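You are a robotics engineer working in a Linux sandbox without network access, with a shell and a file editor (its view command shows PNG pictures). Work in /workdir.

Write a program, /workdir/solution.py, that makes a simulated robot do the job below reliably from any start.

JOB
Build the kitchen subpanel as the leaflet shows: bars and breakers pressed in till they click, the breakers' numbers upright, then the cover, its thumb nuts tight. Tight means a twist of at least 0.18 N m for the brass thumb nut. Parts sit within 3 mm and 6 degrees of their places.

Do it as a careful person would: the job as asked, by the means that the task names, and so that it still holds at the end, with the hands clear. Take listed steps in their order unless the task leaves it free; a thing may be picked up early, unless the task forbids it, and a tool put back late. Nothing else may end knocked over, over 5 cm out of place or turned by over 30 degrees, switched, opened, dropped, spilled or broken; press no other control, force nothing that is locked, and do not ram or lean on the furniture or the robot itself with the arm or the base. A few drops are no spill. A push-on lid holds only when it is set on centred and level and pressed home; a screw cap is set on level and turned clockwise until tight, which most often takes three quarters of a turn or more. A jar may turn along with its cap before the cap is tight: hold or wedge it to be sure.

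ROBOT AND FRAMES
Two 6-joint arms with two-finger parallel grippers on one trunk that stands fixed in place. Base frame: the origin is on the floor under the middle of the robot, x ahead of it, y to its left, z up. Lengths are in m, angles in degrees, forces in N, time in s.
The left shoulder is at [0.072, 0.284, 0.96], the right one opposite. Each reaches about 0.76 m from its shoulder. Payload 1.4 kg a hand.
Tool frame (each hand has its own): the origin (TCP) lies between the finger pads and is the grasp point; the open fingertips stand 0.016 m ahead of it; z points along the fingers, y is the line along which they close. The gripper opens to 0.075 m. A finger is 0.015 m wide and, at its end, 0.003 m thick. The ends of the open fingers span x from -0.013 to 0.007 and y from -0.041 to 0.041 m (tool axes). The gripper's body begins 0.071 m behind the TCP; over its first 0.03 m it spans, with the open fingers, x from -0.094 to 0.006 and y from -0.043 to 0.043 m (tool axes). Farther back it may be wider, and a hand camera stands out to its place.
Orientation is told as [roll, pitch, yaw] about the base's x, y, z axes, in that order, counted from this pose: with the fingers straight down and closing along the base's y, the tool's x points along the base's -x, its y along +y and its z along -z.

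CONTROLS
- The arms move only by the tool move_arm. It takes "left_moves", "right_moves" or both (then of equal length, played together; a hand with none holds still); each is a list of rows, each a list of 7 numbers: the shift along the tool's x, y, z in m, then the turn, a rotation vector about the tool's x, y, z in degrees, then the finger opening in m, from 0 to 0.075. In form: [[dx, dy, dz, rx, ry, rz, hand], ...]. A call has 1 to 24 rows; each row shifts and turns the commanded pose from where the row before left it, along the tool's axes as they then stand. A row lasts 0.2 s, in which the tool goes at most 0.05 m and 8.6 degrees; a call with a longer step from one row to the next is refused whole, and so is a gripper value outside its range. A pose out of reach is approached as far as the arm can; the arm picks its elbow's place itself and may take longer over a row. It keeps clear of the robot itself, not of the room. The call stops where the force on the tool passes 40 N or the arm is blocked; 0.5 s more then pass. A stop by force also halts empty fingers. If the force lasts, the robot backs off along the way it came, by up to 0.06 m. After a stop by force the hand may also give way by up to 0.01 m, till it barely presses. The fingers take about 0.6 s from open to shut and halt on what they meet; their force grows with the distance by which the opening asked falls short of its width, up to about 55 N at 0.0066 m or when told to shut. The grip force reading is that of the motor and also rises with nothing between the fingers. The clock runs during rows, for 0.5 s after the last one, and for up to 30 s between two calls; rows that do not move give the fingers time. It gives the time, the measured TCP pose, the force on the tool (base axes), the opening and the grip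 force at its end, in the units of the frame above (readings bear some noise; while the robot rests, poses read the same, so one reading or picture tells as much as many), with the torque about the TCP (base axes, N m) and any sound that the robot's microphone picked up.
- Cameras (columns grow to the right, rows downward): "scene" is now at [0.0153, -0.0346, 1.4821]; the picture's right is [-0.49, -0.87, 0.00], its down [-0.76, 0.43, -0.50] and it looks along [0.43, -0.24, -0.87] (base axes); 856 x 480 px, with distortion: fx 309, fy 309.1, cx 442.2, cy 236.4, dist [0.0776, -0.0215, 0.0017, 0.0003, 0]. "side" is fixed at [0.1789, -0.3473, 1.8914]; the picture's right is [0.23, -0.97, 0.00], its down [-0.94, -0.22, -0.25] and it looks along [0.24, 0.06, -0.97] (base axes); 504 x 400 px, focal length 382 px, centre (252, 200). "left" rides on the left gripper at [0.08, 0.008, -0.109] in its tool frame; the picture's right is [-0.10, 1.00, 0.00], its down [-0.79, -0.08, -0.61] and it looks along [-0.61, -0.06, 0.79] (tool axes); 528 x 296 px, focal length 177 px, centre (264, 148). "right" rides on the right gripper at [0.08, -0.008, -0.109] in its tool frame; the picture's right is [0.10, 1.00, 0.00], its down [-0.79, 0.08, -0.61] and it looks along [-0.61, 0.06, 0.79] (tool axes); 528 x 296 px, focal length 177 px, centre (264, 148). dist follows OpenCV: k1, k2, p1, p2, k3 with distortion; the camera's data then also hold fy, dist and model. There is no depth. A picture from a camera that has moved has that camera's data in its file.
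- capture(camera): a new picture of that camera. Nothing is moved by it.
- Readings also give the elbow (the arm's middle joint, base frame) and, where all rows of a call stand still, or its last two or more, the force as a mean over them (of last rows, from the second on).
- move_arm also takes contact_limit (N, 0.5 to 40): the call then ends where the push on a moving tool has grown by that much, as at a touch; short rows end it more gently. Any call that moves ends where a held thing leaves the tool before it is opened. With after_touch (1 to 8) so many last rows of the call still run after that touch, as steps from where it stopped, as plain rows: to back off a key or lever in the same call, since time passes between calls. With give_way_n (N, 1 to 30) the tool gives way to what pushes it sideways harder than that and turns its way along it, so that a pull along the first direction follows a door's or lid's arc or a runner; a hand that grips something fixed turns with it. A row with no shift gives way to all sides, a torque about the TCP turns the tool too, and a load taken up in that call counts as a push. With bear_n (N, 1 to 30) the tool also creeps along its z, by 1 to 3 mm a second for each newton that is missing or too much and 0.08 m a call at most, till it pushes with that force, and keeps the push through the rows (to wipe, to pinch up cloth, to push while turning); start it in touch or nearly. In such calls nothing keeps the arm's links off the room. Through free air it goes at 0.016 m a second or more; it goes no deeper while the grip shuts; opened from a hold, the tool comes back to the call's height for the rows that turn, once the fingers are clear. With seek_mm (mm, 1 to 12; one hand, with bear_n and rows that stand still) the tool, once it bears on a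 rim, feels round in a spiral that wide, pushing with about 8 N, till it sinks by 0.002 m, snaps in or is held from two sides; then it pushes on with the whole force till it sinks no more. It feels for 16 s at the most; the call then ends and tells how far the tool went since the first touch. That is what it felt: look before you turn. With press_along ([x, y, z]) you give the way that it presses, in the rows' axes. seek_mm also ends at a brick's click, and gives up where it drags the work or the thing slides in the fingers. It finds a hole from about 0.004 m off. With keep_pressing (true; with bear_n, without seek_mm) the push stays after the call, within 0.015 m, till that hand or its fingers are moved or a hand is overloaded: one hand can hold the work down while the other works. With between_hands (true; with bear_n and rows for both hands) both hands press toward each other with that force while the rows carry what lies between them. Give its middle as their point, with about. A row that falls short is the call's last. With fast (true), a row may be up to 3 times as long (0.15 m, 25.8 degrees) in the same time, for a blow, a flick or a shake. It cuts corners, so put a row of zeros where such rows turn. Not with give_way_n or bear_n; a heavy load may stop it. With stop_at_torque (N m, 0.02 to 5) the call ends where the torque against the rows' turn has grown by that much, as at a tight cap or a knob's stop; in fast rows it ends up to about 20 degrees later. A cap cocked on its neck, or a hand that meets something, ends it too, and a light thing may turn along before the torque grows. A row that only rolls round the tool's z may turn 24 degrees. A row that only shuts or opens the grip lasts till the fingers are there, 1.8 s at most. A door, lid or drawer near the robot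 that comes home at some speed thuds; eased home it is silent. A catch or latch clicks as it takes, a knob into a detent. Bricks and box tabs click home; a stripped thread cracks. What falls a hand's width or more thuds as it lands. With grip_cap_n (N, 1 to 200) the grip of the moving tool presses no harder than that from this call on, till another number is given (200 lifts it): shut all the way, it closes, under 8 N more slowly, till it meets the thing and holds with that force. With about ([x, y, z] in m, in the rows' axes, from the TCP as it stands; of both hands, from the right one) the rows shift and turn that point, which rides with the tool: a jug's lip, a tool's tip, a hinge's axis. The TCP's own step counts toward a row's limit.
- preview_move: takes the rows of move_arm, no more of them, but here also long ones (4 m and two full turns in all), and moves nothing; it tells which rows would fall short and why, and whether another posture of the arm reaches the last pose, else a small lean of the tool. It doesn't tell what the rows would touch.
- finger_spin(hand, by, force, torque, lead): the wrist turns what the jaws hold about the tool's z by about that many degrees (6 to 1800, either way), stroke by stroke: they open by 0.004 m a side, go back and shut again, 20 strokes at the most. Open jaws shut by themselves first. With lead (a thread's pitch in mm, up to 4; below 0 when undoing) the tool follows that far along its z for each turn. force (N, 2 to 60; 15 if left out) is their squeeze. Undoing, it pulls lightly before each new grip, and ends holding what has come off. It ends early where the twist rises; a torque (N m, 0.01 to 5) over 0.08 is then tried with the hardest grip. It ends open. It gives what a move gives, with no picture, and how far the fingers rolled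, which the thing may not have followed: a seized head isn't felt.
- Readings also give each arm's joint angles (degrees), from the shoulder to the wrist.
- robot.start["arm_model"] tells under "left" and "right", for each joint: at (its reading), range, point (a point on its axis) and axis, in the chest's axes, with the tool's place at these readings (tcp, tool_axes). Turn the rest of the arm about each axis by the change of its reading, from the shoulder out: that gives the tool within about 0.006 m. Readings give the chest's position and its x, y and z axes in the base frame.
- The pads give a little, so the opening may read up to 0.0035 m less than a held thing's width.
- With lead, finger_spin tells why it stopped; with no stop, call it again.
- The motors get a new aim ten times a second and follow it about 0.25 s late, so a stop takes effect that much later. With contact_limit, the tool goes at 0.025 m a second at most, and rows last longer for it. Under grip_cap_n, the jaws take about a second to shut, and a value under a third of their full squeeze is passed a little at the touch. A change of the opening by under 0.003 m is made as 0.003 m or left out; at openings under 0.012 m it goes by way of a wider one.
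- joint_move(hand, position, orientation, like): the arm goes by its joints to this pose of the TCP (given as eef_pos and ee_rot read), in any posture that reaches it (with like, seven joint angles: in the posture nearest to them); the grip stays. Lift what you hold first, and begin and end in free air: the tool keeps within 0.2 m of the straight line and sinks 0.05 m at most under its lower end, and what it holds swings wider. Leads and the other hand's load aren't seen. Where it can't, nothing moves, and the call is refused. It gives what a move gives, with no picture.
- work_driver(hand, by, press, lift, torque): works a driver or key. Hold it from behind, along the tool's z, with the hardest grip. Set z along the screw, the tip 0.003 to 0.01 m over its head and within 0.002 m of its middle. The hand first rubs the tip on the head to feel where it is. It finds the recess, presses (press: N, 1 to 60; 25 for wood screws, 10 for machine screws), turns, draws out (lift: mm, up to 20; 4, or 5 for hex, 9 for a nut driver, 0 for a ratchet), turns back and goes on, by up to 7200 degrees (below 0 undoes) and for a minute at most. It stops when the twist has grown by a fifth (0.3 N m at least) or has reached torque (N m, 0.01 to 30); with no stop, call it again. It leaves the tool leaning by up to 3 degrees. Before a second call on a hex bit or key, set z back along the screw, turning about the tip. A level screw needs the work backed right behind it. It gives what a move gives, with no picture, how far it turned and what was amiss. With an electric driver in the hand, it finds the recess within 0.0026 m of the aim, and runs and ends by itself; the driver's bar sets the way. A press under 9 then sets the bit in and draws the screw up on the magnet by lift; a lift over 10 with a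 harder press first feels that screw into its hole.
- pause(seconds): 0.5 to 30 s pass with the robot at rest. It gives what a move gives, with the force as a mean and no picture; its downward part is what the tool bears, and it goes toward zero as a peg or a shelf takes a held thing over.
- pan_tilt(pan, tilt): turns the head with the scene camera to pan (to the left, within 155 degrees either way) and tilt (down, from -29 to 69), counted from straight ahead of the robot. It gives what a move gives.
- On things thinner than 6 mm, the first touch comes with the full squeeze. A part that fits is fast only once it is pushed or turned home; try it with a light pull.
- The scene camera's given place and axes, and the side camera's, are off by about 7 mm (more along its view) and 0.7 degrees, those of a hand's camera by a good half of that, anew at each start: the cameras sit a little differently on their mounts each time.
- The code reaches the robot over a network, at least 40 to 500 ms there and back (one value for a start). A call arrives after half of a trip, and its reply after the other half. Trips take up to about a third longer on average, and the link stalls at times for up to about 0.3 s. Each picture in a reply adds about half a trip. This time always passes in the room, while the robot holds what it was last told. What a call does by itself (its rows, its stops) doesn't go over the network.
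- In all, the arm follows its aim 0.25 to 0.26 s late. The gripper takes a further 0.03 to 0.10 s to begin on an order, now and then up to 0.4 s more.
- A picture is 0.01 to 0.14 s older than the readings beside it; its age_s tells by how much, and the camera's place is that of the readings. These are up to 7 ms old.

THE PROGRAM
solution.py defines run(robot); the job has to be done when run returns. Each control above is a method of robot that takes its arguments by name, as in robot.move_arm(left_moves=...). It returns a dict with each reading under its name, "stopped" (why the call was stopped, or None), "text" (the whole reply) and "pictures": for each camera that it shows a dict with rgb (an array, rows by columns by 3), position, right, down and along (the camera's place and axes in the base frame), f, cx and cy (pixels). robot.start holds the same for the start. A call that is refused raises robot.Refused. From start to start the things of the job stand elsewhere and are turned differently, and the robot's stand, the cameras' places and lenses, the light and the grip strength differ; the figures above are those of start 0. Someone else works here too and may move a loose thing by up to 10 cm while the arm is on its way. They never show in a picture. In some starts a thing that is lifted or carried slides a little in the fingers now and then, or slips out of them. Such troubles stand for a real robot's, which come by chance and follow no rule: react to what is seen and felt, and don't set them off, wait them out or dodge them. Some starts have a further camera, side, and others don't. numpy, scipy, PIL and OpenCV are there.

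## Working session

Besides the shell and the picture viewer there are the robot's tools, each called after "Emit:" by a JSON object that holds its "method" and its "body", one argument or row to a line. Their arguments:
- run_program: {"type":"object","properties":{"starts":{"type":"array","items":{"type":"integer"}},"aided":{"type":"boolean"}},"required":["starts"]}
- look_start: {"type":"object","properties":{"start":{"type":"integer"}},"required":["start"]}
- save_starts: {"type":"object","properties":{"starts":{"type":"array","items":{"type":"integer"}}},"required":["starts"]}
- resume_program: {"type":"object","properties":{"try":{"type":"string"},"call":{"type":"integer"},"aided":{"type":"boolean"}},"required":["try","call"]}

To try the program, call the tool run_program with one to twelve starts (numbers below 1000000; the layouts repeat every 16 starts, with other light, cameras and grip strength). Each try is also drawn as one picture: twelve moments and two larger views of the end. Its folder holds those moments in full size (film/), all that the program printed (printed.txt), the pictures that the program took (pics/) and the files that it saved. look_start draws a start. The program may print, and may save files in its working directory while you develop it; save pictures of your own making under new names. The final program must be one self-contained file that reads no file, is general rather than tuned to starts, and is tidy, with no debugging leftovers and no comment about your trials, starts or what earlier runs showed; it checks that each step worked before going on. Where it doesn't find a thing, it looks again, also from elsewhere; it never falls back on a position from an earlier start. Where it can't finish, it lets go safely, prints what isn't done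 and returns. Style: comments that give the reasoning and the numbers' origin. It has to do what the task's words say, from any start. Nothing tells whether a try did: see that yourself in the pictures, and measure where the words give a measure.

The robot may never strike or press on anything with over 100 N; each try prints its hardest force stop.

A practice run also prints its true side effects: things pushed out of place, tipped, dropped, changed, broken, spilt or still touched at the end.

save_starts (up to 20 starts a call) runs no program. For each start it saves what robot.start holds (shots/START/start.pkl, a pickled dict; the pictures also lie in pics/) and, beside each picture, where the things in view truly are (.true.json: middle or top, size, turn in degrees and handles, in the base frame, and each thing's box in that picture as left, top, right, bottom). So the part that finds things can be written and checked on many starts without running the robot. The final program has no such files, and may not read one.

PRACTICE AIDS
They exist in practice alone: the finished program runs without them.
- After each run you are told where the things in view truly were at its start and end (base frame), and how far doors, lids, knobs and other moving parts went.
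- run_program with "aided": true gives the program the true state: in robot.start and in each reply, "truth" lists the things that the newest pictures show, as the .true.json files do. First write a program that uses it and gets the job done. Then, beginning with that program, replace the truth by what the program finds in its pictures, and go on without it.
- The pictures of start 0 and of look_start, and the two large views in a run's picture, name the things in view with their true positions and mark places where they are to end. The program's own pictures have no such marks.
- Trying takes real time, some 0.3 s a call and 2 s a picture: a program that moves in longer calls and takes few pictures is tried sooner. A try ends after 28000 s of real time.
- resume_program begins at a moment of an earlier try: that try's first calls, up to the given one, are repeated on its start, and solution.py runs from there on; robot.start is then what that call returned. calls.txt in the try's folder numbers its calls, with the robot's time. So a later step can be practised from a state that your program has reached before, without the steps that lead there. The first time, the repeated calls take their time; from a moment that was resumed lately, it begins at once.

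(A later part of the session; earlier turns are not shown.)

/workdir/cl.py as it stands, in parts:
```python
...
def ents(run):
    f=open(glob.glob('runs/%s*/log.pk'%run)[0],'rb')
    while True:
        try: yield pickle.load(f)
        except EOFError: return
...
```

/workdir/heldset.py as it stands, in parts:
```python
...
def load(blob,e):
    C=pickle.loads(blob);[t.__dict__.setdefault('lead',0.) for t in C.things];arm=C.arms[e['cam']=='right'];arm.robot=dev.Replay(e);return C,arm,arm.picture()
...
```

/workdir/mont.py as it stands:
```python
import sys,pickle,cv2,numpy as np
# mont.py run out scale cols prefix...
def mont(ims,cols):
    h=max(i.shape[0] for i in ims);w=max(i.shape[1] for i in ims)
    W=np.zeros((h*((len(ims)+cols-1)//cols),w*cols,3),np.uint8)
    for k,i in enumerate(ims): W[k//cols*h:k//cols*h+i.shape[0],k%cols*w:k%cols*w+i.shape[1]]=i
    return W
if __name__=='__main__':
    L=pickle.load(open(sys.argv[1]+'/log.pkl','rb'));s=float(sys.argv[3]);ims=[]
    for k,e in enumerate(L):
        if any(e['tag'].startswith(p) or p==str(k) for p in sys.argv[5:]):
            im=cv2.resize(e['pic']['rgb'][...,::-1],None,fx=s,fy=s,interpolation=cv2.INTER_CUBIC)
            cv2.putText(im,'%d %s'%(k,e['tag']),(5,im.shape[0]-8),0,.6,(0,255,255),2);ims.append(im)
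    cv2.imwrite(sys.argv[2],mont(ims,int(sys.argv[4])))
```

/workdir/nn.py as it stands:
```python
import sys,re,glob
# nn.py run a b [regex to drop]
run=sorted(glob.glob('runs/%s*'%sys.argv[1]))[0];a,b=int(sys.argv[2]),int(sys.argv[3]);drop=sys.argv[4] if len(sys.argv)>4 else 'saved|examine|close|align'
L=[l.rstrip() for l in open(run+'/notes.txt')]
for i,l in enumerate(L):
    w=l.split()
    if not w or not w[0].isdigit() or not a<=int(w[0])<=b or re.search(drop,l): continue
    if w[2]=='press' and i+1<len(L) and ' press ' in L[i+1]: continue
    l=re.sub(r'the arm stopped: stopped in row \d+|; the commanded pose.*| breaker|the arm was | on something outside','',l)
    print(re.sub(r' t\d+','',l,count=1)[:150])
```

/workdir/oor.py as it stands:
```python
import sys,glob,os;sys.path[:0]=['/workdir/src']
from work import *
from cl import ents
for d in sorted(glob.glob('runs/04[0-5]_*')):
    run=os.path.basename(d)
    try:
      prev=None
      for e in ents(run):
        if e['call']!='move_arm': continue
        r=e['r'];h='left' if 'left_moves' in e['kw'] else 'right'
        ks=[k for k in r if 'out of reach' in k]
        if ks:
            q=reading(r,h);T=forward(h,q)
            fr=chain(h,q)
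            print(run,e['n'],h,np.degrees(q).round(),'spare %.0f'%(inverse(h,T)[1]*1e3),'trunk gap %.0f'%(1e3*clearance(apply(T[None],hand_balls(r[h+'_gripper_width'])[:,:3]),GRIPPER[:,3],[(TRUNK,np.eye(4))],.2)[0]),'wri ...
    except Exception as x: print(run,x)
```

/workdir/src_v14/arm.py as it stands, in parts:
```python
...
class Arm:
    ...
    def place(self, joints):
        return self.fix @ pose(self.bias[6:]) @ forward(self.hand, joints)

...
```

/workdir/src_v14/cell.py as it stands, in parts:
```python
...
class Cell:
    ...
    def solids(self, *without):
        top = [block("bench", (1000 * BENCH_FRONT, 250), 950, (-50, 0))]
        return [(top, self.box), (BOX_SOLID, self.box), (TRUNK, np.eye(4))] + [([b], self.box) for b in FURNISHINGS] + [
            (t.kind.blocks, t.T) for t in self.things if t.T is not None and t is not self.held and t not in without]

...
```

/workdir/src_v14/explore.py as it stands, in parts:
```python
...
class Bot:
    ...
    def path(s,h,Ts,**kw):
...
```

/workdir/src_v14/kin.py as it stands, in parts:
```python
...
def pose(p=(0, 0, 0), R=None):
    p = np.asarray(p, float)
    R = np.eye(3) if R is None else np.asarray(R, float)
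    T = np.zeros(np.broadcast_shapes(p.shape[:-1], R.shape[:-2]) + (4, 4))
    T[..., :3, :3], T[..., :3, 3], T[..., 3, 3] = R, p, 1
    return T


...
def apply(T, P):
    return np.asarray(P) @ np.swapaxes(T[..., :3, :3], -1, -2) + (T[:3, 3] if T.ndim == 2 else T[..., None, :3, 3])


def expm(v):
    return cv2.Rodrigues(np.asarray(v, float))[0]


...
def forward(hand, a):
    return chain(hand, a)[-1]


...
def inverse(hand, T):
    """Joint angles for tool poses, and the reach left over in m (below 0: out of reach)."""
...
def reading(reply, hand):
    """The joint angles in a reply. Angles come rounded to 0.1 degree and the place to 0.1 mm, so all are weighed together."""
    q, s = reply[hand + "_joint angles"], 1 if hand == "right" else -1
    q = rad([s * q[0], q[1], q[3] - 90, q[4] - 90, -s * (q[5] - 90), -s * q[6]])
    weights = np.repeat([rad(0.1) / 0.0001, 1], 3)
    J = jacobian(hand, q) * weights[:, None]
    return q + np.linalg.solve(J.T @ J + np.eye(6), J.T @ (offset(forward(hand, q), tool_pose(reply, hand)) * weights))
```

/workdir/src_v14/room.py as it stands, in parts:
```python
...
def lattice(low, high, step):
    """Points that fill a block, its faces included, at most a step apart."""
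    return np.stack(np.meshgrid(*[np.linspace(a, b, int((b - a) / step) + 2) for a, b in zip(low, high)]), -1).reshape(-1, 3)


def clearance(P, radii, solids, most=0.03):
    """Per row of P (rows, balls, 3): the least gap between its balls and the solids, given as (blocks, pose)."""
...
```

```bash
cd /workdir; sed -i 's#runs/04\[0-5\]_\*#runs/047_*#' oor.py; python oor.py | awk '{k=$1 $3; if (c[k]++<4) print}' | cut -c1-330; cat > t9.py <<'EOF'
import sys;sys.path[:0]=['/workdir/src']
from work import *
from cl import ents
run,h,ns=sys.argv[1],sys.argv[2],list(map(int,sys.argv[3:]))
for e in ents(run):
    if e['n'] in ns:
        print(e['n'],'from',np.degrees(q).round(1));T=forward(h,q)
        for k,r in enumerate(e['kw'][h+'_moves']):
            T=T@pose(r[:3],expm(rad(np.array(r[3:6]))));j,s=inverse(h,T)
            if k%2 or k==len(e['kw'][h+'_moves'])-1: print('   ',k+1,np.degrees(j).round(1),'%.0f'%(s*1e3),(T[:3,3]*1e3).round())
        print('  end',np.degrees(reading(e['r'],h)).round(1),e['r'][h+'_joint angles'],e['r']['stopped'])
    if 'r' in e and h+'_eef_pos' in e['r']: q=reading(e['r'],h)
    if e['n']>max(ns): break
EOF
python t9.py 047_start131 right 1269; python t9.py 047_start135 left 276 278
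```

```text
047_start129 1249 left [-30.  63. -43. -34. -24. -56.] spare 22 trunk gap 200 wrist [515.  42. 980.] row 1 (row 1: the arm can't take that pose from this posture; short by 0.0 m and 4.0 degrees)
047_start129 1251 left [-29.  71. -74. -14. -24. -56.] spare 0 trunk gap 200 wrist [ 524.   37. 1046.] row 3 (row 3: the arm can't take that pose from this posture; short by 0.006 m and 0.0 degrees)
047_start131 1273 right [ 68.  67. -46. -29. -28. 118.] spare 18 trunk gap 40 wrist [258. 185. 954.] row 5 (row 5: joint 6 at its end (1 is at the shoulder); short by 0.007 m and 2.0 degrees)
047_start131 2035 right [  26.   66.  -54.   -2.  -18. -112.] spare 10 trunk gap 200 wrist [ 511.  -83. 1005.] row 2 (row 2: joint 4 at its end (1 is at the shoulder); short by 0.005 m and 1.0 degrees)
047_start131 2037 right [  26.   65.  -53.   -3.  -18. -112.] spare 11 trunk gap 200 wrist [ 509.  -83. 1005.] row 2 (row 2: joint 4 at its end (1 is at the shoulder); short by 0.011 m and 0.0 degrees)
047_start131 2039 right [  26.   65.  -52.   -3.  -18. -112.] spare 12 trunk gap 200 wrist [ 509.  -83. 1005.] row 1 (row 1: joint 4 at its end (1 is at the shoulder); short by 0.003 m and 1.0 degrees)
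047_start135 276 left [ 64. -11.   7.  -3.  -0.   2.] spare 129 trunk gap 96 wrist [ 157.  495. 1225.] row 16 (row 16: joint 4 at its end (1 is at the shoulder); short by 0.008 m and 1.0 degrees)
047_start135 278 left [ 64. -11.   7.  -3.  -0.   2.] spare 129 trunk gap 96 wrist [ 157.  495. 1225.] row 1 (row 1: joint 4 at its end (1 is at the shoulder); short by 0.011 m and 0.0 degrees)
047_start135 280 left [ 64. -11.   7.  -2.  -1.   2.] spare 129 trunk gap 96 wrist [ 157.  495. 1225.] row 1 (row 1: joint 4 at its end (1 is at the shoulder); short by 0.011 m and 0.0 degrees)
047_start135 282 left [ 64. -11.   7.  -2.  -1.   2.] spare 129 trunk gap 96 wrist [ 156.  495. 1225.] row 1 (row 1: joint 4 at its end (1 is at the shoulder); short by 0.01 m and 0.0 degrees)
1269 from [ 68.9  74.9 -46.6 -35.3 -26.2 116.8]
    2 [ 68.9  65.1 -44.2 -27.  -26.2 116.9] 20 [360. 175. 837.]
    4 [ 68.5  55.8 -43.6 -18.3 -25.5 116.9] 21 [354. 156. 911.]
    6 [ 64.3  53.2 -42.8 -16.1 -23.7 110.4] 22 [380. 122. 926.]
    8 [ 58.3  53.1 -41.6 -16.2 -21.1 101.3] 23 [413.  81. 916.]
    10 [ 52.5  53.  -40.4 -16.3 -18.6  92.4] 25 [439.  38. 907.]
    12 [ 46.6  52.8 -39.2 -16.4 -16.2  83.4] 27 [459.  -6. 898.]
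    14 [ 40.8  52.7 -37.9 -16.5 -13.7  74.6] 29 [474. -49. 890.]
    16 [ 35.1  52.5 -36.7 -16.6 -11.2  65.7] 30 [483. -91. 882.]
    18 [ 29.3  52.3 -35.5 -16.7  -8.7  56.9] 32 [ 488. -130.  875.]
    20 [ 23.6  52.1 -34.2 -16.8  -6.3  48.2] 34 [ 489. -168.  869.]
    22 [ 17.9  51.8 -32.9 -17.   -3.8  39.5] 36 [ 488. -203.  864.]
    24 [ 12.3  51.5 -31.6 -17.1  -1.4  30.8] 39 [ 484. -235.  860.]
  end [ 16.5  43.1 -32.9 -37.   16.4  31.3] [16.5, 43.1, 0.0, 57.1, 53.0, 73.6, -31.3] stopped in row 24 (right hand): the arm was blocked; the commanded pose is now the measured one
276 from [-18.2  42.3  -6.6 -46.9   9.1  35.8]
    2 [ -9.4  36.7  -4.4 -42.2   7.8  32. ] 98 [476. 231. 847.]
    4 [ -0.6  30.8  -2.9 -37.4   6.9  28.4] 102 [462. 295. 880.]
    6 [  8.6  24.8  -1.4 -32.4   6.   24.6] 106 [434. 356. 913.]
    8 [ 18.2  18.4   0.2 -27.2   4.9  20.7] 111 [393. 408. 945.]
    10 [ 28.3  11.6   1.9 -21.6   3.9  16.6] 115 [340. 450. 975.]
    12 [ 39.2   4.4   3.7 -15.7   2.7  12.2] 120 [ 278.  476. 1004.]
    14 [50.9 -3.5  5.6 -9.2  1.4  7.4] 126 [ 211.  483. 1031.]
    16 [ 64.  -12.3   7.8  -1.9  -0.1   2.2] 133 [ 144.  467. 1053.]
    17 [64.7 -9.5 10.  -4.1 -0.2  1.9] 139 [ 144.  474. 1036.]
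  end [ 63.6 -11.1   6.6  -2.7  -0.4   2.2] [-63.6, -11.1, 0.0, 96.6, 87.3, 89.6, 2.2] None
278 from [ 63.5 -11.1   6.6  -2.7  -0.4   2.2]
    2 [63.5 -9.1 -0.7  2.7 -0.4  2.2] 108 [ 150.  474. 1078.]
    4 [63.5 -7.4 -6.4  6.8 -0.4  2.2] 93 [ 150.  474. 1095.]
  end [ 63.5 -11.1   6.6  -2.7  -0.4   2.2] [-63.5, -11.1, 0.0, 96.6, 87.3, 89.6, 2.2] None
```

```bash
cd /workdir; cat > t10.py <<'EOF'
import sys,glob,pickle;sys.path[:0]=['/workdir/src']
from work import *
from cl import ents
run='047_start131'
fs=sorted(glob.glob('runs/%s/c/*.cell'%run),key=lambda f:int(f.split('/')[-1].split('.')[0]));print([f.split('/')[-1] for f in fs if 1200<int(f.split('/')[-1].split('.')[0])<1300])
import devlog,inspect;print(inspect.getsource(devlog.save),inspect.getsource(devlog.restore))
EOF
python t10.py; python q3.py 047_start131 cover 400 235 1235 1310 | head -20; for r in runs/04[1-7]_start{3,19,35,51,67,83,99,115}; do [ -d $r ] && python ev.py $(basename $r) | grep -o "[0-9]*:CO[^ ]*.\{0,60\}" | head -3; done
```

```text
['1222.cell', '1235.cell', '1238.cell', '1287.cell']
def save(C,name):
    import pickle
    r=C.robot;C.robot=None;C.ledger=r.latched
    for a in C.arms: a.robot=None
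    os.makedirs('c',exist_ok=True);pickle.dump(C,open('c/%d.cell'%D.robot.n,'wb'));note('saved',name,'cpu %.0f rss %d'%(time.process_time(),resource.getrusage(0).ru_maxrss/1024))
    C.robot=r
    for a in C.arms: a.robot=r
 def restore(robot,run,n):
    import pickle
    C=pickle.load(open('/workdir/runs/%s/c/%d.cell'%(run,n),'rb'));robot.n=n;C.robot=robot=Listener(robot);robot.latched=C.__dict__.get('ledger',len(C.clicked))
    for t in C.things: t.__dict__.setdefault('pressed',0);t.__dict__.setdefault('turned',0)
    for a in C.arms: a.robot=robot;a.wound=np.zeros(6)
    for t in C.things: t.__dict__.setdefault('lead',0.);t.__dict__.setdefault('pulled',0);t.__dict__.setdefault('strayed',False)
    C.__dict__.setdefault('arm',C.arms[0]);C.__dict__.setdefault('origin',None);C.__dict__.setdefault('slid',False)
    return C

1238 [455, 233, 740] yaw 178 tilt 0 z [730, 750]
1249 [369, 234, 771] yaw -180 tilt 1 z [758, 785]
1261 [364, 234, 740] yaw -180 tilt 0 z [730, 750]
1277 [373, 230, 764] yaw 180 tilt 9 z [729, 800]
1290 [369, 230, 740] yaw 179 tilt 0 z [730, 750]
1300 [422, -433, 749] yaw 179 tilt 3 z [732, 767]
1366:COUlx0/0Urx25/25Urx15/15U d 1385:COUrx25/25Urx15/15U d 1410:COUrx15/15U dx3 1513:cove
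```

```bash
cd /workdir; ls runs/047_start131/m | awk -F. '$1>1236 && $1<1305' | tr '\n' ' '; python mx.py 2 0.9 047_start131:1261 047_start131:1277 047_start131:1290 047_start131:1300; cat mx.py | head -20
```

```text
1238.jpg 1242.jpg 1249.jpg 1261.jpg 1277.jpg 1290.jpg 1300.jpg import sys,cv2,glob
from mont import mont
# mx.py cols scale RUN:n ... (nearest picture at or before n)
s=float(sys.argv[2]);ims=[]
for a in sys.argv[3:]:
    r,n=a.split(':');run=sorted(glob.glob('runs/%s*'%r))[0]
    n=max(k for k in (int(f.split('/')[-1][:-4]) for f in glob.glob(run+'/m/*.jpg')) if k<=int(n))
    ims.append(cv2.resize(cv2.imread('%s/m/%d.jpg'%(run,n)),(int(1056*s),int(480*s)),interpolation=cv2.INTER_AREA))
cv2.imwrite('v/a.png',mont(ims,int(sys.argv[1])))
```

```bash
cd /workdir; cat > t10.py <<'EOF'
import sys,glob,pickle;sys.path[:0]=['/workdir/src']
from work import *
from cl import ents
run='047_start131'
C=pickle.load(open('runs/%s/c/1287.cell'%run,'rb'));a=C.arms[1];a.fix=np.eye(4)
cov=next(t for t in C.things if t.name=='cover');print('bias',np.degrees(a.bias[:6]).round(1),(a.bias[6:]*1e3).round(),C.box[:3,3])
h='right'
for e in ents(run):
    if e['n']==1267:
        q=reading(e['r'],h);tool=a.place(q+a.bias[:6]);T=cov.T.copy();T[0,3]-=.006;grasp=inv(T)@tool;print(fmt(six(grasp)))
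    if e['n'] in(1269,1297,1298,1299) and e['call']=='move_arm':
        F=forward(h,q);print(e['n'])
        for k,r in enumerate(e['kw'][h+'_moves']):
            F=F@pose(r[:3],expm(rad(np.array(r[3:6]))));j,s=inverse(h,F);P=a.place(j+a.bias[:6])@inv(grasp)
            pts=apply(P,lattice(cov.shape.low,cov.shape.high,.025));fine=apply(P,lattice(cov.shape.low,cov.shape.high,.005))
            if k%2 and e['n']==1269: print(k+1,(P[:3,3]*1e3).round(),'tilt %.0f'%np.degrees(np.arccos(P[2,2])),'low %.0f'%(pts[:,2].min()*1e3),'gap %.0f fine %.0f'%tuple(1e3*clearance(p[None],np.zeros(len(p)),C.solids(cov),.2)[0] for p in(pts,fine)))
    if 'r' in e and h+'_eef_pos' in e['r']: q=reading(e['r'],h)
    if e['n']>1300: break
EOF
python t10.py
```

```text
bias [-0.1  0.7 -0.5 -1.4  0.1 -3.7] [-4. -1.  5.] [ 0.55485695 -0.09822181  0.73      ]
[38.4 0.4 26.3 -111.7 -110.3 -28.8]
1269
2 [357. 213. 810.] tilt 4 low 799 gap 32 fine 32
4 [351. 195. 885.] tilt 4 low 872 gap 26 fine 26
6 [382. 162. 902.] tilt 4 low 890 gap 43 fine 43
8 [424. 120. 894.] tilt 8 low 870 gap 59 fine 59
10 [458.  75. 886.] tilt 12 low 850 gap 41 fine 41
12 [486.  26. 879.] tilt 15 low 831 gap 25 fine 25
14 [507. -24. 871.] tilt 18 low 815 gap 11 fine 11
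16 [521. -73. 863.] tilt 21 low 800 gap 4 fine -1
18 [ 529. -122.  856.] tilt 23 low 788 gap 4 fine -1
20 [ 530. -169.  849.] tilt 25 low 778 gap 9 fine 1
22 [ 527. -213.  843.] tilt 26 low 772 gap 11 fine 8
24 [ 519. -254.  837.] tilt 27 low 768 gap 18 fine 15
1297
1298
1299
```

View /workdir/v/a.png

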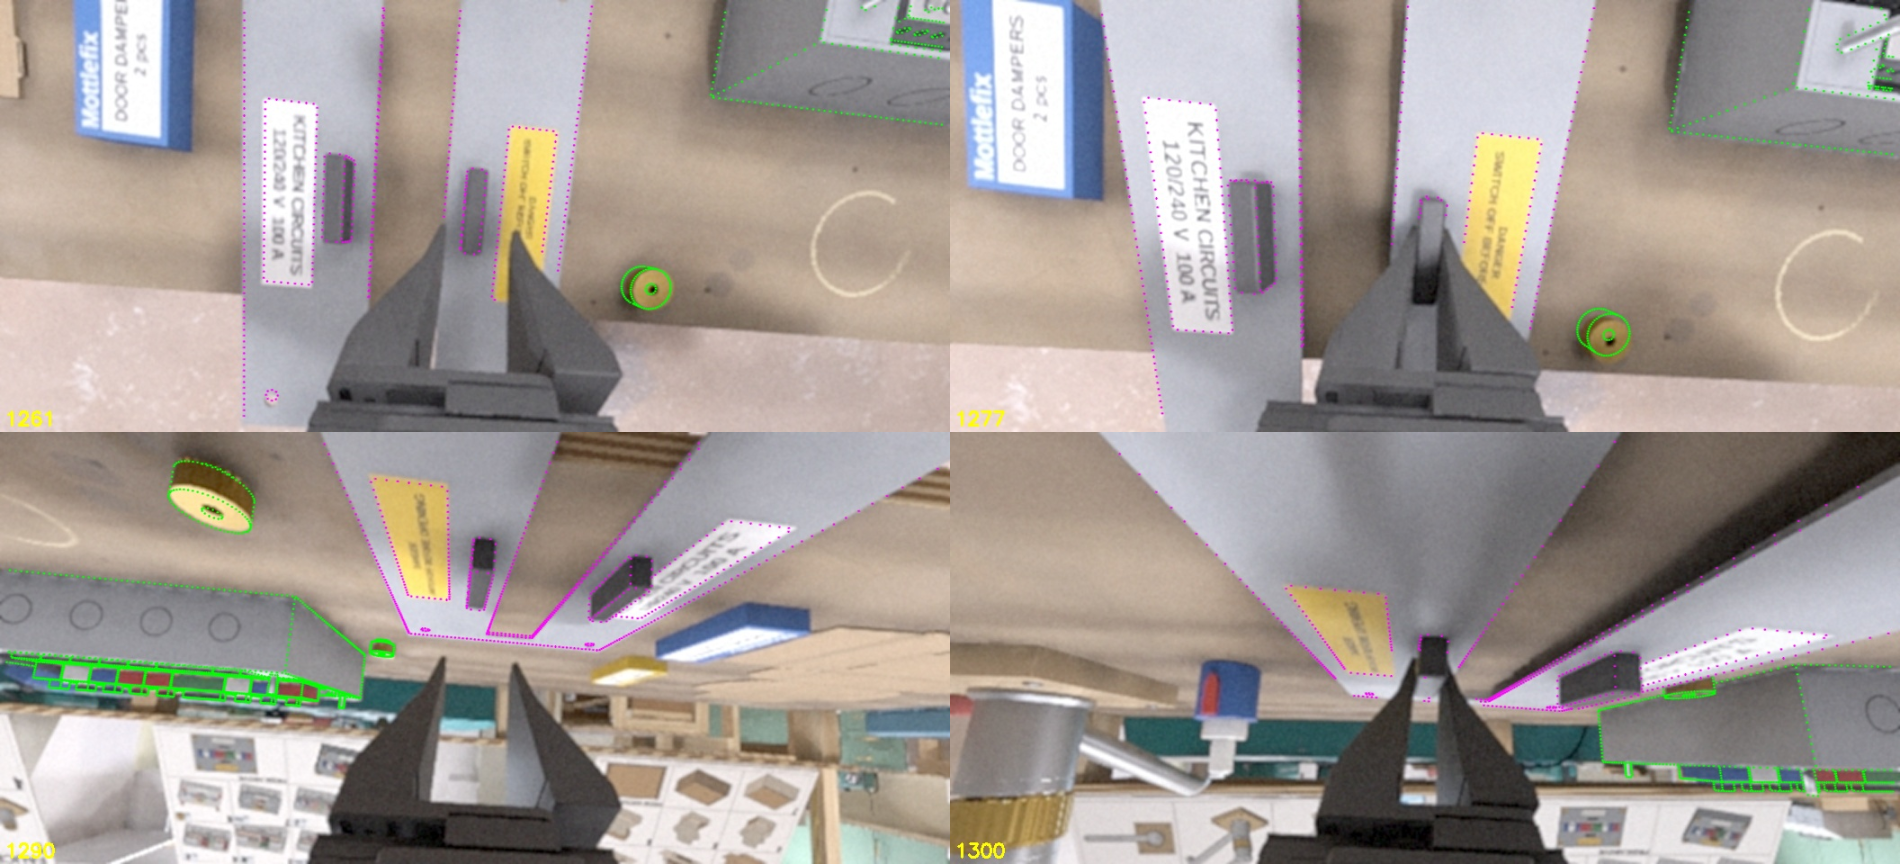

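```bash
cd /workdir; python nn.py 047_start136 370 520 'watch|worked|press|landed|down|raked|saved' | cut -c1-260 | head -32; python mx.py 2 0.9 047_start128:249 047_start128:297 047_start136:384 047_start136:426
```

```text
375 stood up [-1.9 2.8 -9.3 -0.1 1.4 0.5] [-14.0 1.9 8.2] spare 39
376 SETBACK neutral bar stopped in row 6 (left hand): the force on the tool passed its limit at 40 N (the readings are from after the stop)
378 fingertip cost 4.9 [-2 0 24] -15
381 seated [-1.7 1.8 -1.9 -0.1 2.6 -0.4] [0.01 0.01 -0.03] [0.33 0.32 0.32] False left lean 24 T[10.2 -9.8 79.9]
381 seated [-9.7 3.5 -1.1 -1.7 1.2 -1.5] [0.34 0.00 -0.01] [0.38 0.41 0.34] False left lean 24 T[18.5 -11.8 79.1]
381 grope neutral bar 0.79 True [-64 62 28 -1 -41 -0] T[12.8 -12.1 76.5]
381 NOT FAST neutral bar
381 next neutral bar 5.7 1.1
381 plan neutral bar U[518 14]-ly21/20-U-lx20/20-U
384 grope neutral bar 0.95 True [-67 56 31 -12 -44 -5] T[110.2 -50.5 -13.4]
384 replan [-0.5 -6.2 3.9 -12.2 -4.0 -0.5] 0.0
384 next neutral bar 6.5 inf
384 plan neutral bar S[515 11]-ly22/25-U-lx20/20-U
387 grope neutral bar 0.91 True [-70 64 34 -11 -44 -5] T[112.8 -58.2 -16.5]
387 replan [0.2 6.8 5.6 0.9 0.3 0.2] 0.0
387 NO MOVE neutral bar 2
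406 grope neutral bar 0.43 False [-70 -344 44 -111 29 107] T[234.1 57.9 -36.8]
406 find neutral bar False 8 [-74 -334 0 0 0 -18]
406 grope neutral bar 0.43 False [-70 -344 44 -111 29 107] T[234.1 57.9 -36.8]
406 find neutral bar False 8 [-74 -334 0 0 0 -18]
423 find neutral bar True 4 [153 -269 7 66 -71 66]
423 grope neutral bar 0.63 False [-80 -339 67 -38 -138 -17] T[240.6 54.3 -50.3]
423 find neutral bar False 8 [-71 -331 0 0 0 165]
423 next neutral bar 3.9 0.0
423 plan neutral bar U[523 -378]-rx20/20-U
426 examine neutral bar [0.76 0.47 0.79 1.12 0.34 0.40 0.44 0.42 0.89 0.98 0.92 0.99] [0.09 0.06 0.08 0.06 0.17 0.09 0.03 0.04 0.11 0.09 0.07 0.08] [1
426 examine neutral bar [0.75 0.83 0.88 0.63 0.66 0.34 0.40] [0.09 0.08 0.09 0.10 0.10 0.17 0.09] [2134] 1 False [15 33 35 -86 -32 32] lead 0.25
426 grope neutral bar 0.40 False [-70 -342 31 -42 -63 118] T[232.8 67.5 -29.9]
432 grope neutral bar 0.68 False [-69 -343 5 5 -11 -32] T[225.5 63.7 -9.9]
432 find neutral bar False 8 [-64 -337 7 -27 -87 -27]
451 grope neutral bar 0.80 False [-69 -340 12 -1 -9 -33] T[224.3 59.7 -16.9]
451 find neutral bar False 8 [-75 -332 0 0 0 164]
```

View /workdir/v/a.png

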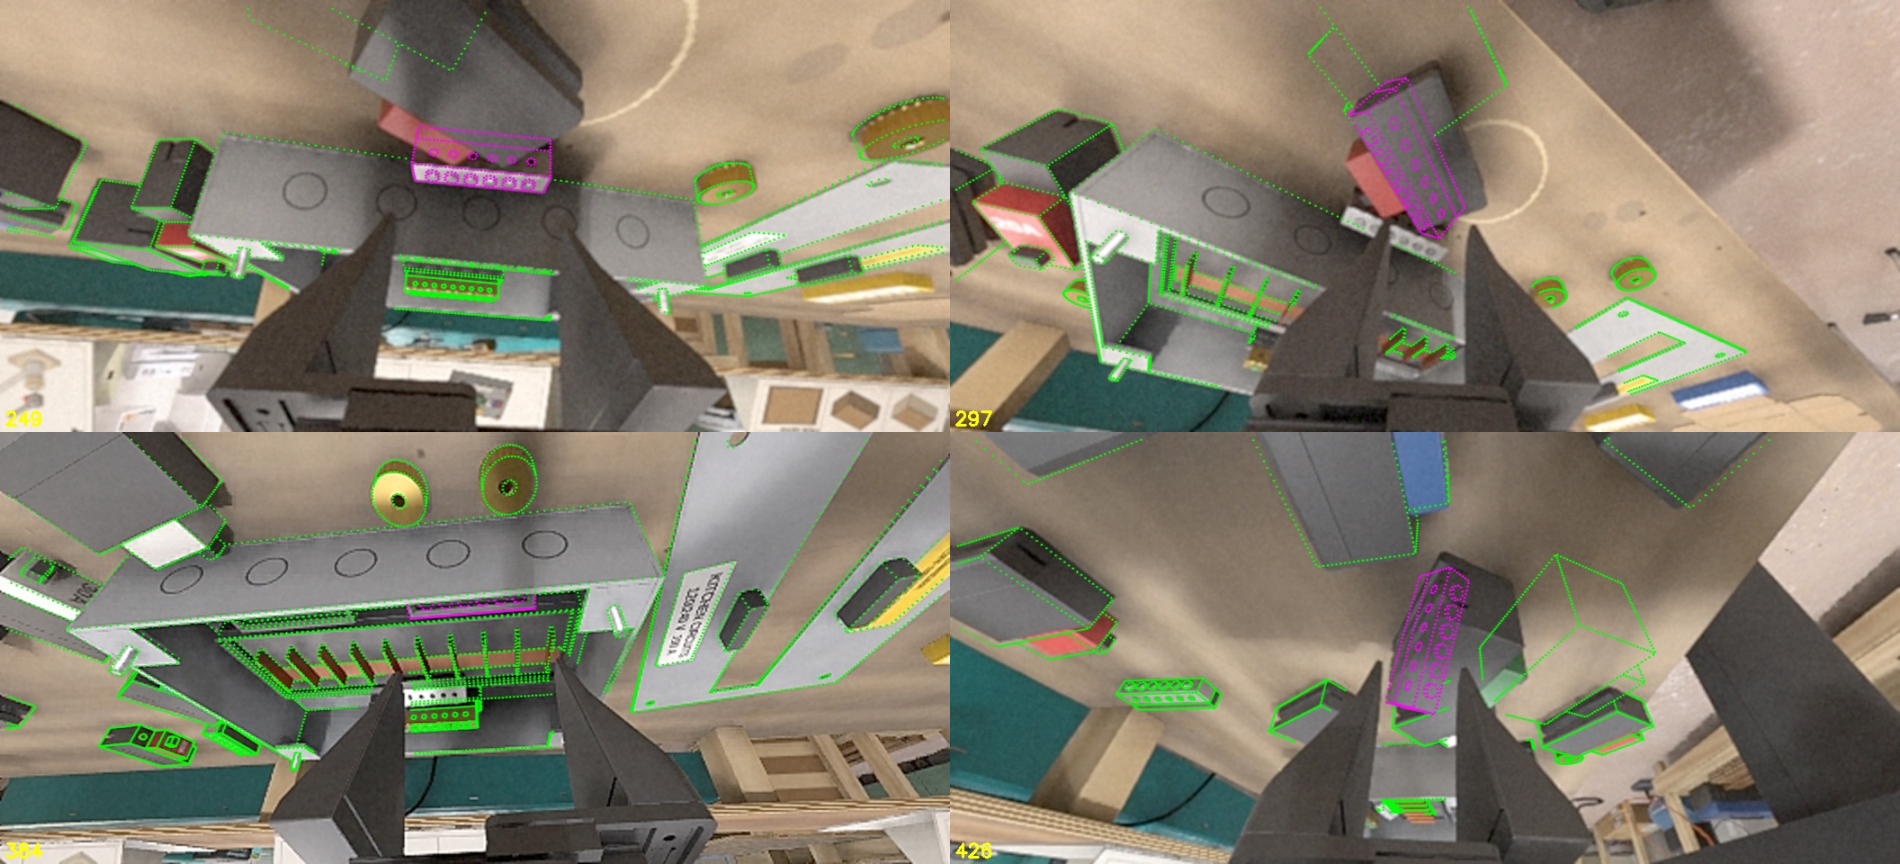

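```bash
cd /workdir; wc -l src/*.py; cat src/arm.py
```

```text
   263 src/arm.py
    45 src/cam.py
   155 src/cell.py
   158 src/colours.py
    65 src/devlog.py
   151 src/edges.py
    69 src/explore.py
    91 src/grips.py
    59 src/hand.py
   116 src/kin.py
    64 src/lab.py
    51 src/parts.py
   406 src/plan.py
   144 src/room.py
   349 src/search.py
   126 src/shapes.py
    20 src/tap.py
   813 src/work.py
  3145 total
from parts import *

# Joint 1 has this much slack between motor and link.
SLACK = rad([0.15, 0, 0, 0, 0, 0])
# The joints' stiffness (N m a radian), from pressing on the bench, and how far each may jump when it breaks loose.
STIFFNESS, JUMP = np.array([85, 80, 80, 11.5, 11.5, 11]), rad([0.08, 0.3, 0.3, 0.1, 0.1, 0.1])
SUBSETS = np.indices((2,) * 6).reshape(6, -1).T.astype(bool)


def friction(q):
    """How far friction holds each joint behind its command. That of joints 2 and 4 grows with the weight they bear."""
    fore, hand = q[1] + q[2], q[1] + q[2] + q[3]
    load = 0.98 * np.sin(q[1]) + 0.54 * np.cos(fore) + 0.13 * np.sin(fore) - 0.19 * np.sin(hand)
    return rad([0.16, 0.12 + 0.5 * abs(load), 0.38, 0.17 + 0.3 * abs(np.sin(hand)), 0.35, 0.3])


class Setback(Exception):
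    """A step did not go as meant; what is held has to be put down, and the bench looked at anew."""


class Stopped(Setback):
    """The robot ended a move early."""


class Listener:
    """The robot, with a count of the latches that hold: each snaps as it takes and pops as it lets go."""

    def __init__(self, robot):
        self.robot, self.start, self.Refused, self.latched = robot, robot.start, robot.Refused, 0

    def __getattr__(self, control):
        def call(**arguments):
            reply = getattr(self.robot, control)(**arguments)
            self.latched += str(reply.get("heard")).count("snap") - str(reply.get("heard")).count("pop")
            return reply
        return call


class Arm:
    """One arm: turns its readings into true poses, and true poses into rows of move_arm."""

    def __init__(self, robot, hand):
        self.robot, self.hand, self.mount = robot, hand, mount(hand)
        # Unknown and learnt from pictures: six joint offsets and the shift of the arm's base.
        self.bias, self.doubt = np.zeros(9), np.diag(np.r_[rad([2.0] * 6), [0.015] * 3] ** 2)
        self.fix, self.play = np.eye(4), np.zeros(6)
        self.load = 0.0  # the opening at which the fingers hold something
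        self.wound = np.zeros(6)  # what the command has been moved on by without the tool following
        self.read = self.aim = reading(robot.start, hand)
        self.take(robot.start)
        self.opening = min(self.width, 0.075)

    def take(self, reply):
        read = reading(reply, self.hand)
        self.play = np.clip(self.play + read - self.read, -SLACK, SLACK)
        self.read, self.reply, self.width = read, reply, reply[self.hand + "_gripper_width"]
        self.force = np.array(reply.get(self.hand + "_mean force", reply[self.hand + "_ft_force"]))

    def joints(self):
        return self.read - self.play + self.bias[:6]

    def place(self, joints):
        return self.fix @ pose(self.bias[6:]) @ forward(self.hand, joints)

    def tool(self):
        return self.place(self.joints())

    def solve(self, T):
        return inverse(self.hand, inv(self.fix @ pose(self.bias[6:])) @ T)

    def picture(self):
        cam = Camera(self.robot, self.hand)
        cam.T = self.tool() @ self.mount
        hide_gripper(cam, self.mount, self.width)
        return cam

    def learn(self, eye, spread):
        """Kalman update of the bias from a camera pose that a picture of the box gave."""
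        def expected(bias):
            return pose(bias[6:]) @ forward(self.hand, self.read - self.play + bias[:6]) @ self.mount

        def gap(A, B):
            return np.r_[(inv(A) @ B)[:3, 3], logm(A[:3, :3].T @ B[:3, :3])]

        T = expected(self.bias)
        J = np.array([gap(T, expected(self.bias + 1e-5 * e)) / 1e-5 for e in np.eye(9)]).T
        # What constant offsets don't explain: about 1 mm and 0.2 degrees.
        S = J @ self.doubt @ J.T + spread + np.diag(np.r_[[0.001] * 3, rad([0.2] * 3)] ** 2)
        K = self.doubt @ J.T @ np.linalg.inv(S)
        self.bias, self.doubt = self.bias + K @ gap(T, eye), self.doubt - K @ S @ K.T

    def believe(self, eye):
        """Takes a camera pose seen in a picture as the truth for the moves close by."""
        fix = eye @ inv(self.tool() @ self.mount) @ self.fix
        # Rebuilt from its angles, since rounding errors would grow from picture to picture.
        self.fix = pose(fix[:3, 3], expm(logm(fix[:3, :3])))

    def rows(self, joints, shift, turn):
        """How many rows of this shift (m) and turn (degrees) each step between the joint angles takes."""
        T = forward(self.hand, joints)
        D = inv(T[:-1]) @ T[1:]
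        return np.maximum(np.linalg.norm(D[:, :3, 3], axis=1) / shift, np.linalg.norm(logm(D[:, :3, :3]), axis=1) / rad(turn))

    def follow(self, joints, speed=0.2, touch=False, bend=0.0, turning=37, **options):
        """Runs through true joint angles at this speed (m/s) and turning (degrees/s) at most.

        With touch, the way may end against something."""
        way = np.array([self.joints()] + list(joints))
        fine = np.concatenate([way[:1]] + [np.linspace(a, b, 25)[1:] for a, b in zip(way, way[1:])])
        # Near full stretch a short step of the tool is a long one of the elbow. It slows down, to be at rest for the readings.
        elbow = np.abs(np.diff(fine[:, 2]))
        elbow /= np.minimum(rad(2) + 0.4 * elbow[::-1].cumsum()[::-1], rad(5 if touch else 9))
        rows = np.r_[0, np.cumsum(np.maximum(self.rows(fine, 0.2 * speed, 0.2 * turning), elbow) + 1e-9)]
        marks = np.linspace(0, rows[-1], int(rows[-1]) + 2)
        way = np.stack([np.interp(marks, rows, column) for column in fine.T], 1)
        # Each moving joint is led by its friction and slack; one that is to stay keeps its command, if that is in bounds.
        lead, aims, band = np.zeros(6), [self.aim], friction(self.read)
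        for k in range(1, len(way)):
            step = way[min(k + 1, len(way) - 1)] - way[k - 1]
            lead = np.where(np.abs(step) > rad(0.06), np.sign(step), lead)
            stay = self.read + np.clip(self.aim - self.read, -band, band) + way[k] - way[0]
            aims.append(bend + np.where(lead == 0, stay, way[k] - self.bias[:6] + lead * (friction(way[k]) + SLACK)))
        self.drive(aims, lead, touch, **options)
        self.wound = np.zeros(6)

    def drive(self, aims, lead, touch=False, **options):
        """Runs the aims, and then works out where the command stands: it drifts by about 0.3 mm per root of mm moved."""
        before = self.read
        self.command(aims, **options)
        band, moved = friction(self.read), self.read - before
        # In free air each joint is inside its friction band, and one that has moved as it was led is near the edge.
        lag = np.clip(aims[-1] - self.read, -band, band)
        lag += 0.6 * (moved * lead > rad(0.12)) * (lead * band - lag)
        self.aim = aims[-1] if touch else self.read + lag
        self.wound = self.wound + aims[-1] - self.aim

    def command(self, aims, shift=0.048, **options):
        """Sends joint aims as rows, split to stay within this shift and within what move_arm takes (0.05 m, 8.6 degrees)."""
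        for limits in ((shift, 8.3), (0.0495, 8.55)):
            pieces = self.rows(np.array(aims), *limits).astype(int) + 1
            aims = np.concatenate([aims[:1]] + [np.linspace(a, b, n + 1)[1:] for a, b, n in zip(aims, aims[1:], pieces)])
        T = forward(self.hand, aims)
        self.send([[*D[:3, 3], *np.degrees(logm(D[:3, :3])), self.opening] for D in inv(T[:-1]) @ T[1:]], **options)

    def send(self, moves, **options):
        for k in range(0, len(moves), 24):
            self.take(self.robot.move_arm(**{self.hand + "_moves": np.array(moves[k:k + 24], float).tolist()}, **options))
            stop = self.reply["stopped"] or next((key for key in self.reply if "out of reach" in key), None)
            if stop:
                self.aim = self.read
                raise Stopped(stop)
            if self.width < self.load - 0.004:
                self.aim = self.read
                raise Setback("the fingers lost their hold")

    def line(self, *poses, speed=0.1, touch=False, bend=0.0):
        """Moves the tool along straight lines through true poses."""
        steps, start = [], self.tool()
        for T in poses:
            shift, turn = T[:3, 3] - start[:3, 3], logm(start[:3, :3].T @ T[:3, :3])
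            n = int(max(np.linalg.norm(shift) / 0.01, np.linalg.norm(turn) / rad(4))) + 1
            steps += [pose(start[:3, 3] + shift * k / n, start[:3, :3] @ expm(turn * k / n)) for k in range(1, n + 1)]
            start = T
        self.follow(self.solve(np.array(steps))[0], speed, touch, bend)

    def nudge(self, J, want):
        """One short move by want, to which the joints add J per radian. Returns what it was expected to bring.

        Turning a joint round takes its command through the friction band, and that way adds drift. So of all subsets
        of the joints the one with the least expected miss moves."""
        band, shifts, best = friction(self.read), jacobian(self.hand, self.read)[:3], (np.inf,)
        for subset in SUBSETS[1:]:
            A = J * subset
            step = np.linalg.solve(A.T @ A + 1e-4 * np.eye(6), A.T @ want)
            lead = np.sign(step) * subset
            extra = subset * (lead * (band + SLACK) - self.play - self.aim + self.read)
            cost = ((J @ step - want) ** 2).sum() + 2e-4 * min(np.linalg.norm(shifts @ (step + extra)), 0.02)
            cost += ((0.2 * J * extra) ** 2 + (A * JUMP) ** 2).sum()
            if cost < best[0]:
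                best = cost, step, extra, lead
        self.drive(np.linspace(self.aim, self.aim + best[1] + best[2], 3), best[3])
        return J @ best[1]

    def settle(self, T, within, about, height=0.25, turn=0.04, tries=4):
        """Short moves till a point of the tool is where it would be at T. Returns the miss that is left.

        Joint 2 has by far the most friction, so a miss along its arc counts only by the factor height, a turn by turn."""
        J, weights = jacobian(self.hand, self.joints(), about), np.diag([1, 1, height, turn, turn, turn])
        weights[:2, 2] = -J[:2, 1] / J[2, 1]
        if tries and np.linalg.norm(weights @ offset(self.tool(), T, about)) > 0.008:
            self.line(T)
        miss = weights @ offset(self.tool(), T, about)
        for _ in range(tries):
            if np.linalg.norm(miss) < within:
                break
            before, expected = miss, self.nudge(weights @ J, miss)
            miss = weights @ offset(self.tool(), T, about)
            if (before - miss) @ expected > 0.35 * expected @ expected:
                self.wound = np.zeros(6)
            elif (np.abs(self.wound) > 2 * friction(self.read) + rad(0.3)).any():
                # More than friction holds the arm back: it touches something.
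                self.aim = self.aim + self.wound
                self.relax()
                break
        return np.linalg.norm(miss)

    def over(self, T, height, about):
        """The pose from which joint 2 alone lowers a point of the tool by this height to where it is at T."""
        joints = self.solve(T)[0]
        joints[1] += height / jacobian(self.hand, joints, about)[2, 1]
        return self.place(joints)

    def bend(self, force, about):
        """How far the command has to lie beyond the joints for a point of the tool to bear with this force."""
        return np.asarray(force, float) @ jacobian(self.hand, self.joints(), about)[:3] / STIFFNESS

    def lower(self, T, about):
        """Sinks by joint 2 alone till a point of the tool is as low as at T, or bears on something. Returns the readings due.

        It isn't known how much of its friction band the command has yet to cross, so no step is longer than the way left."""
        lever, band, arm_moves = jacobian(self.hand, self.joints(), about)[2, 1], friction(self.read)[1], False
        for _ in range(5):
            left, aim = offset(self.tool(), T, about)[2] / lever, self.aim.copy()
            if left < rad(0.1):
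                break
            aim[1] += left
            self.command([self.aim, aim, aim], 0.006)
            share = 1 - offset(self.tool(), T, about)[2] / lever / left
            stuck, arm_moves = arm_moves and share < 0.4, arm_moves or share * left > rad(0.15)
            if arm_moves:
                aim[1] = self.read[1] + band if share > 0.6 else max(aim[1], self.read[1] + band)
            self.aim = aim
            if stuck or aim[1] > self.read[1] + 3 * band:
                break
        return self.read + np.eye(6)[1] * offset(self.tool(), T, about)[2] / lever

    def towards(self, T, about, free):
        """The tool's pose after those shifts of a point and turns (base axes) towards pose T for which free is 1."""
        miss, point = offset(self.tool(), T, about) * free, apply(self.tool(), about)
        return pose(point + miss[:3], expm(miss[3:])) @ pose(-point) @ self.tool()

    def slide(self, poses, about, free):
        """Moves on in touch through the poses. Each step adds all that is missing to the command, which makes up for rubbing."""
        for T in poses:
            aim = self.aim + self.solve(self.towards(T, about, free))[0] - self.joints()
            self.command([self.aim, aim], 0.004)
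            self.aim = aim

    def push(self, forces, about, joints, speed=0.05):
        """Sets the command off from these joint readings so that a point of the tool bears with each of the forces in turn."""
        aims = list(joints + self.bend(np.atleast_2d(forces), about) + friction(joints) * np.eye(6)[1])
        self.command([self.aim] + aims + aims[-1:] * 2, 0.2 * speed)
        self.aim = aims[-1]

    def relax(self):
        """Takes the command back to where the tool is, so that it doesn't spring when it comes free."""
        band = friction(self.read) / 2
        self.drive([self.aim, self.read + np.clip(self.aim - self.read, -band, band)], np.zeros(6), True)
        self.wound = np.zeros(6)

    def grip(self, opening, **options):
        self.opening, self.load = float(np.clip(opening, 0, 0.075)), 0.0
        self.send([[0] * 6 + [self.opening]], **options)
```

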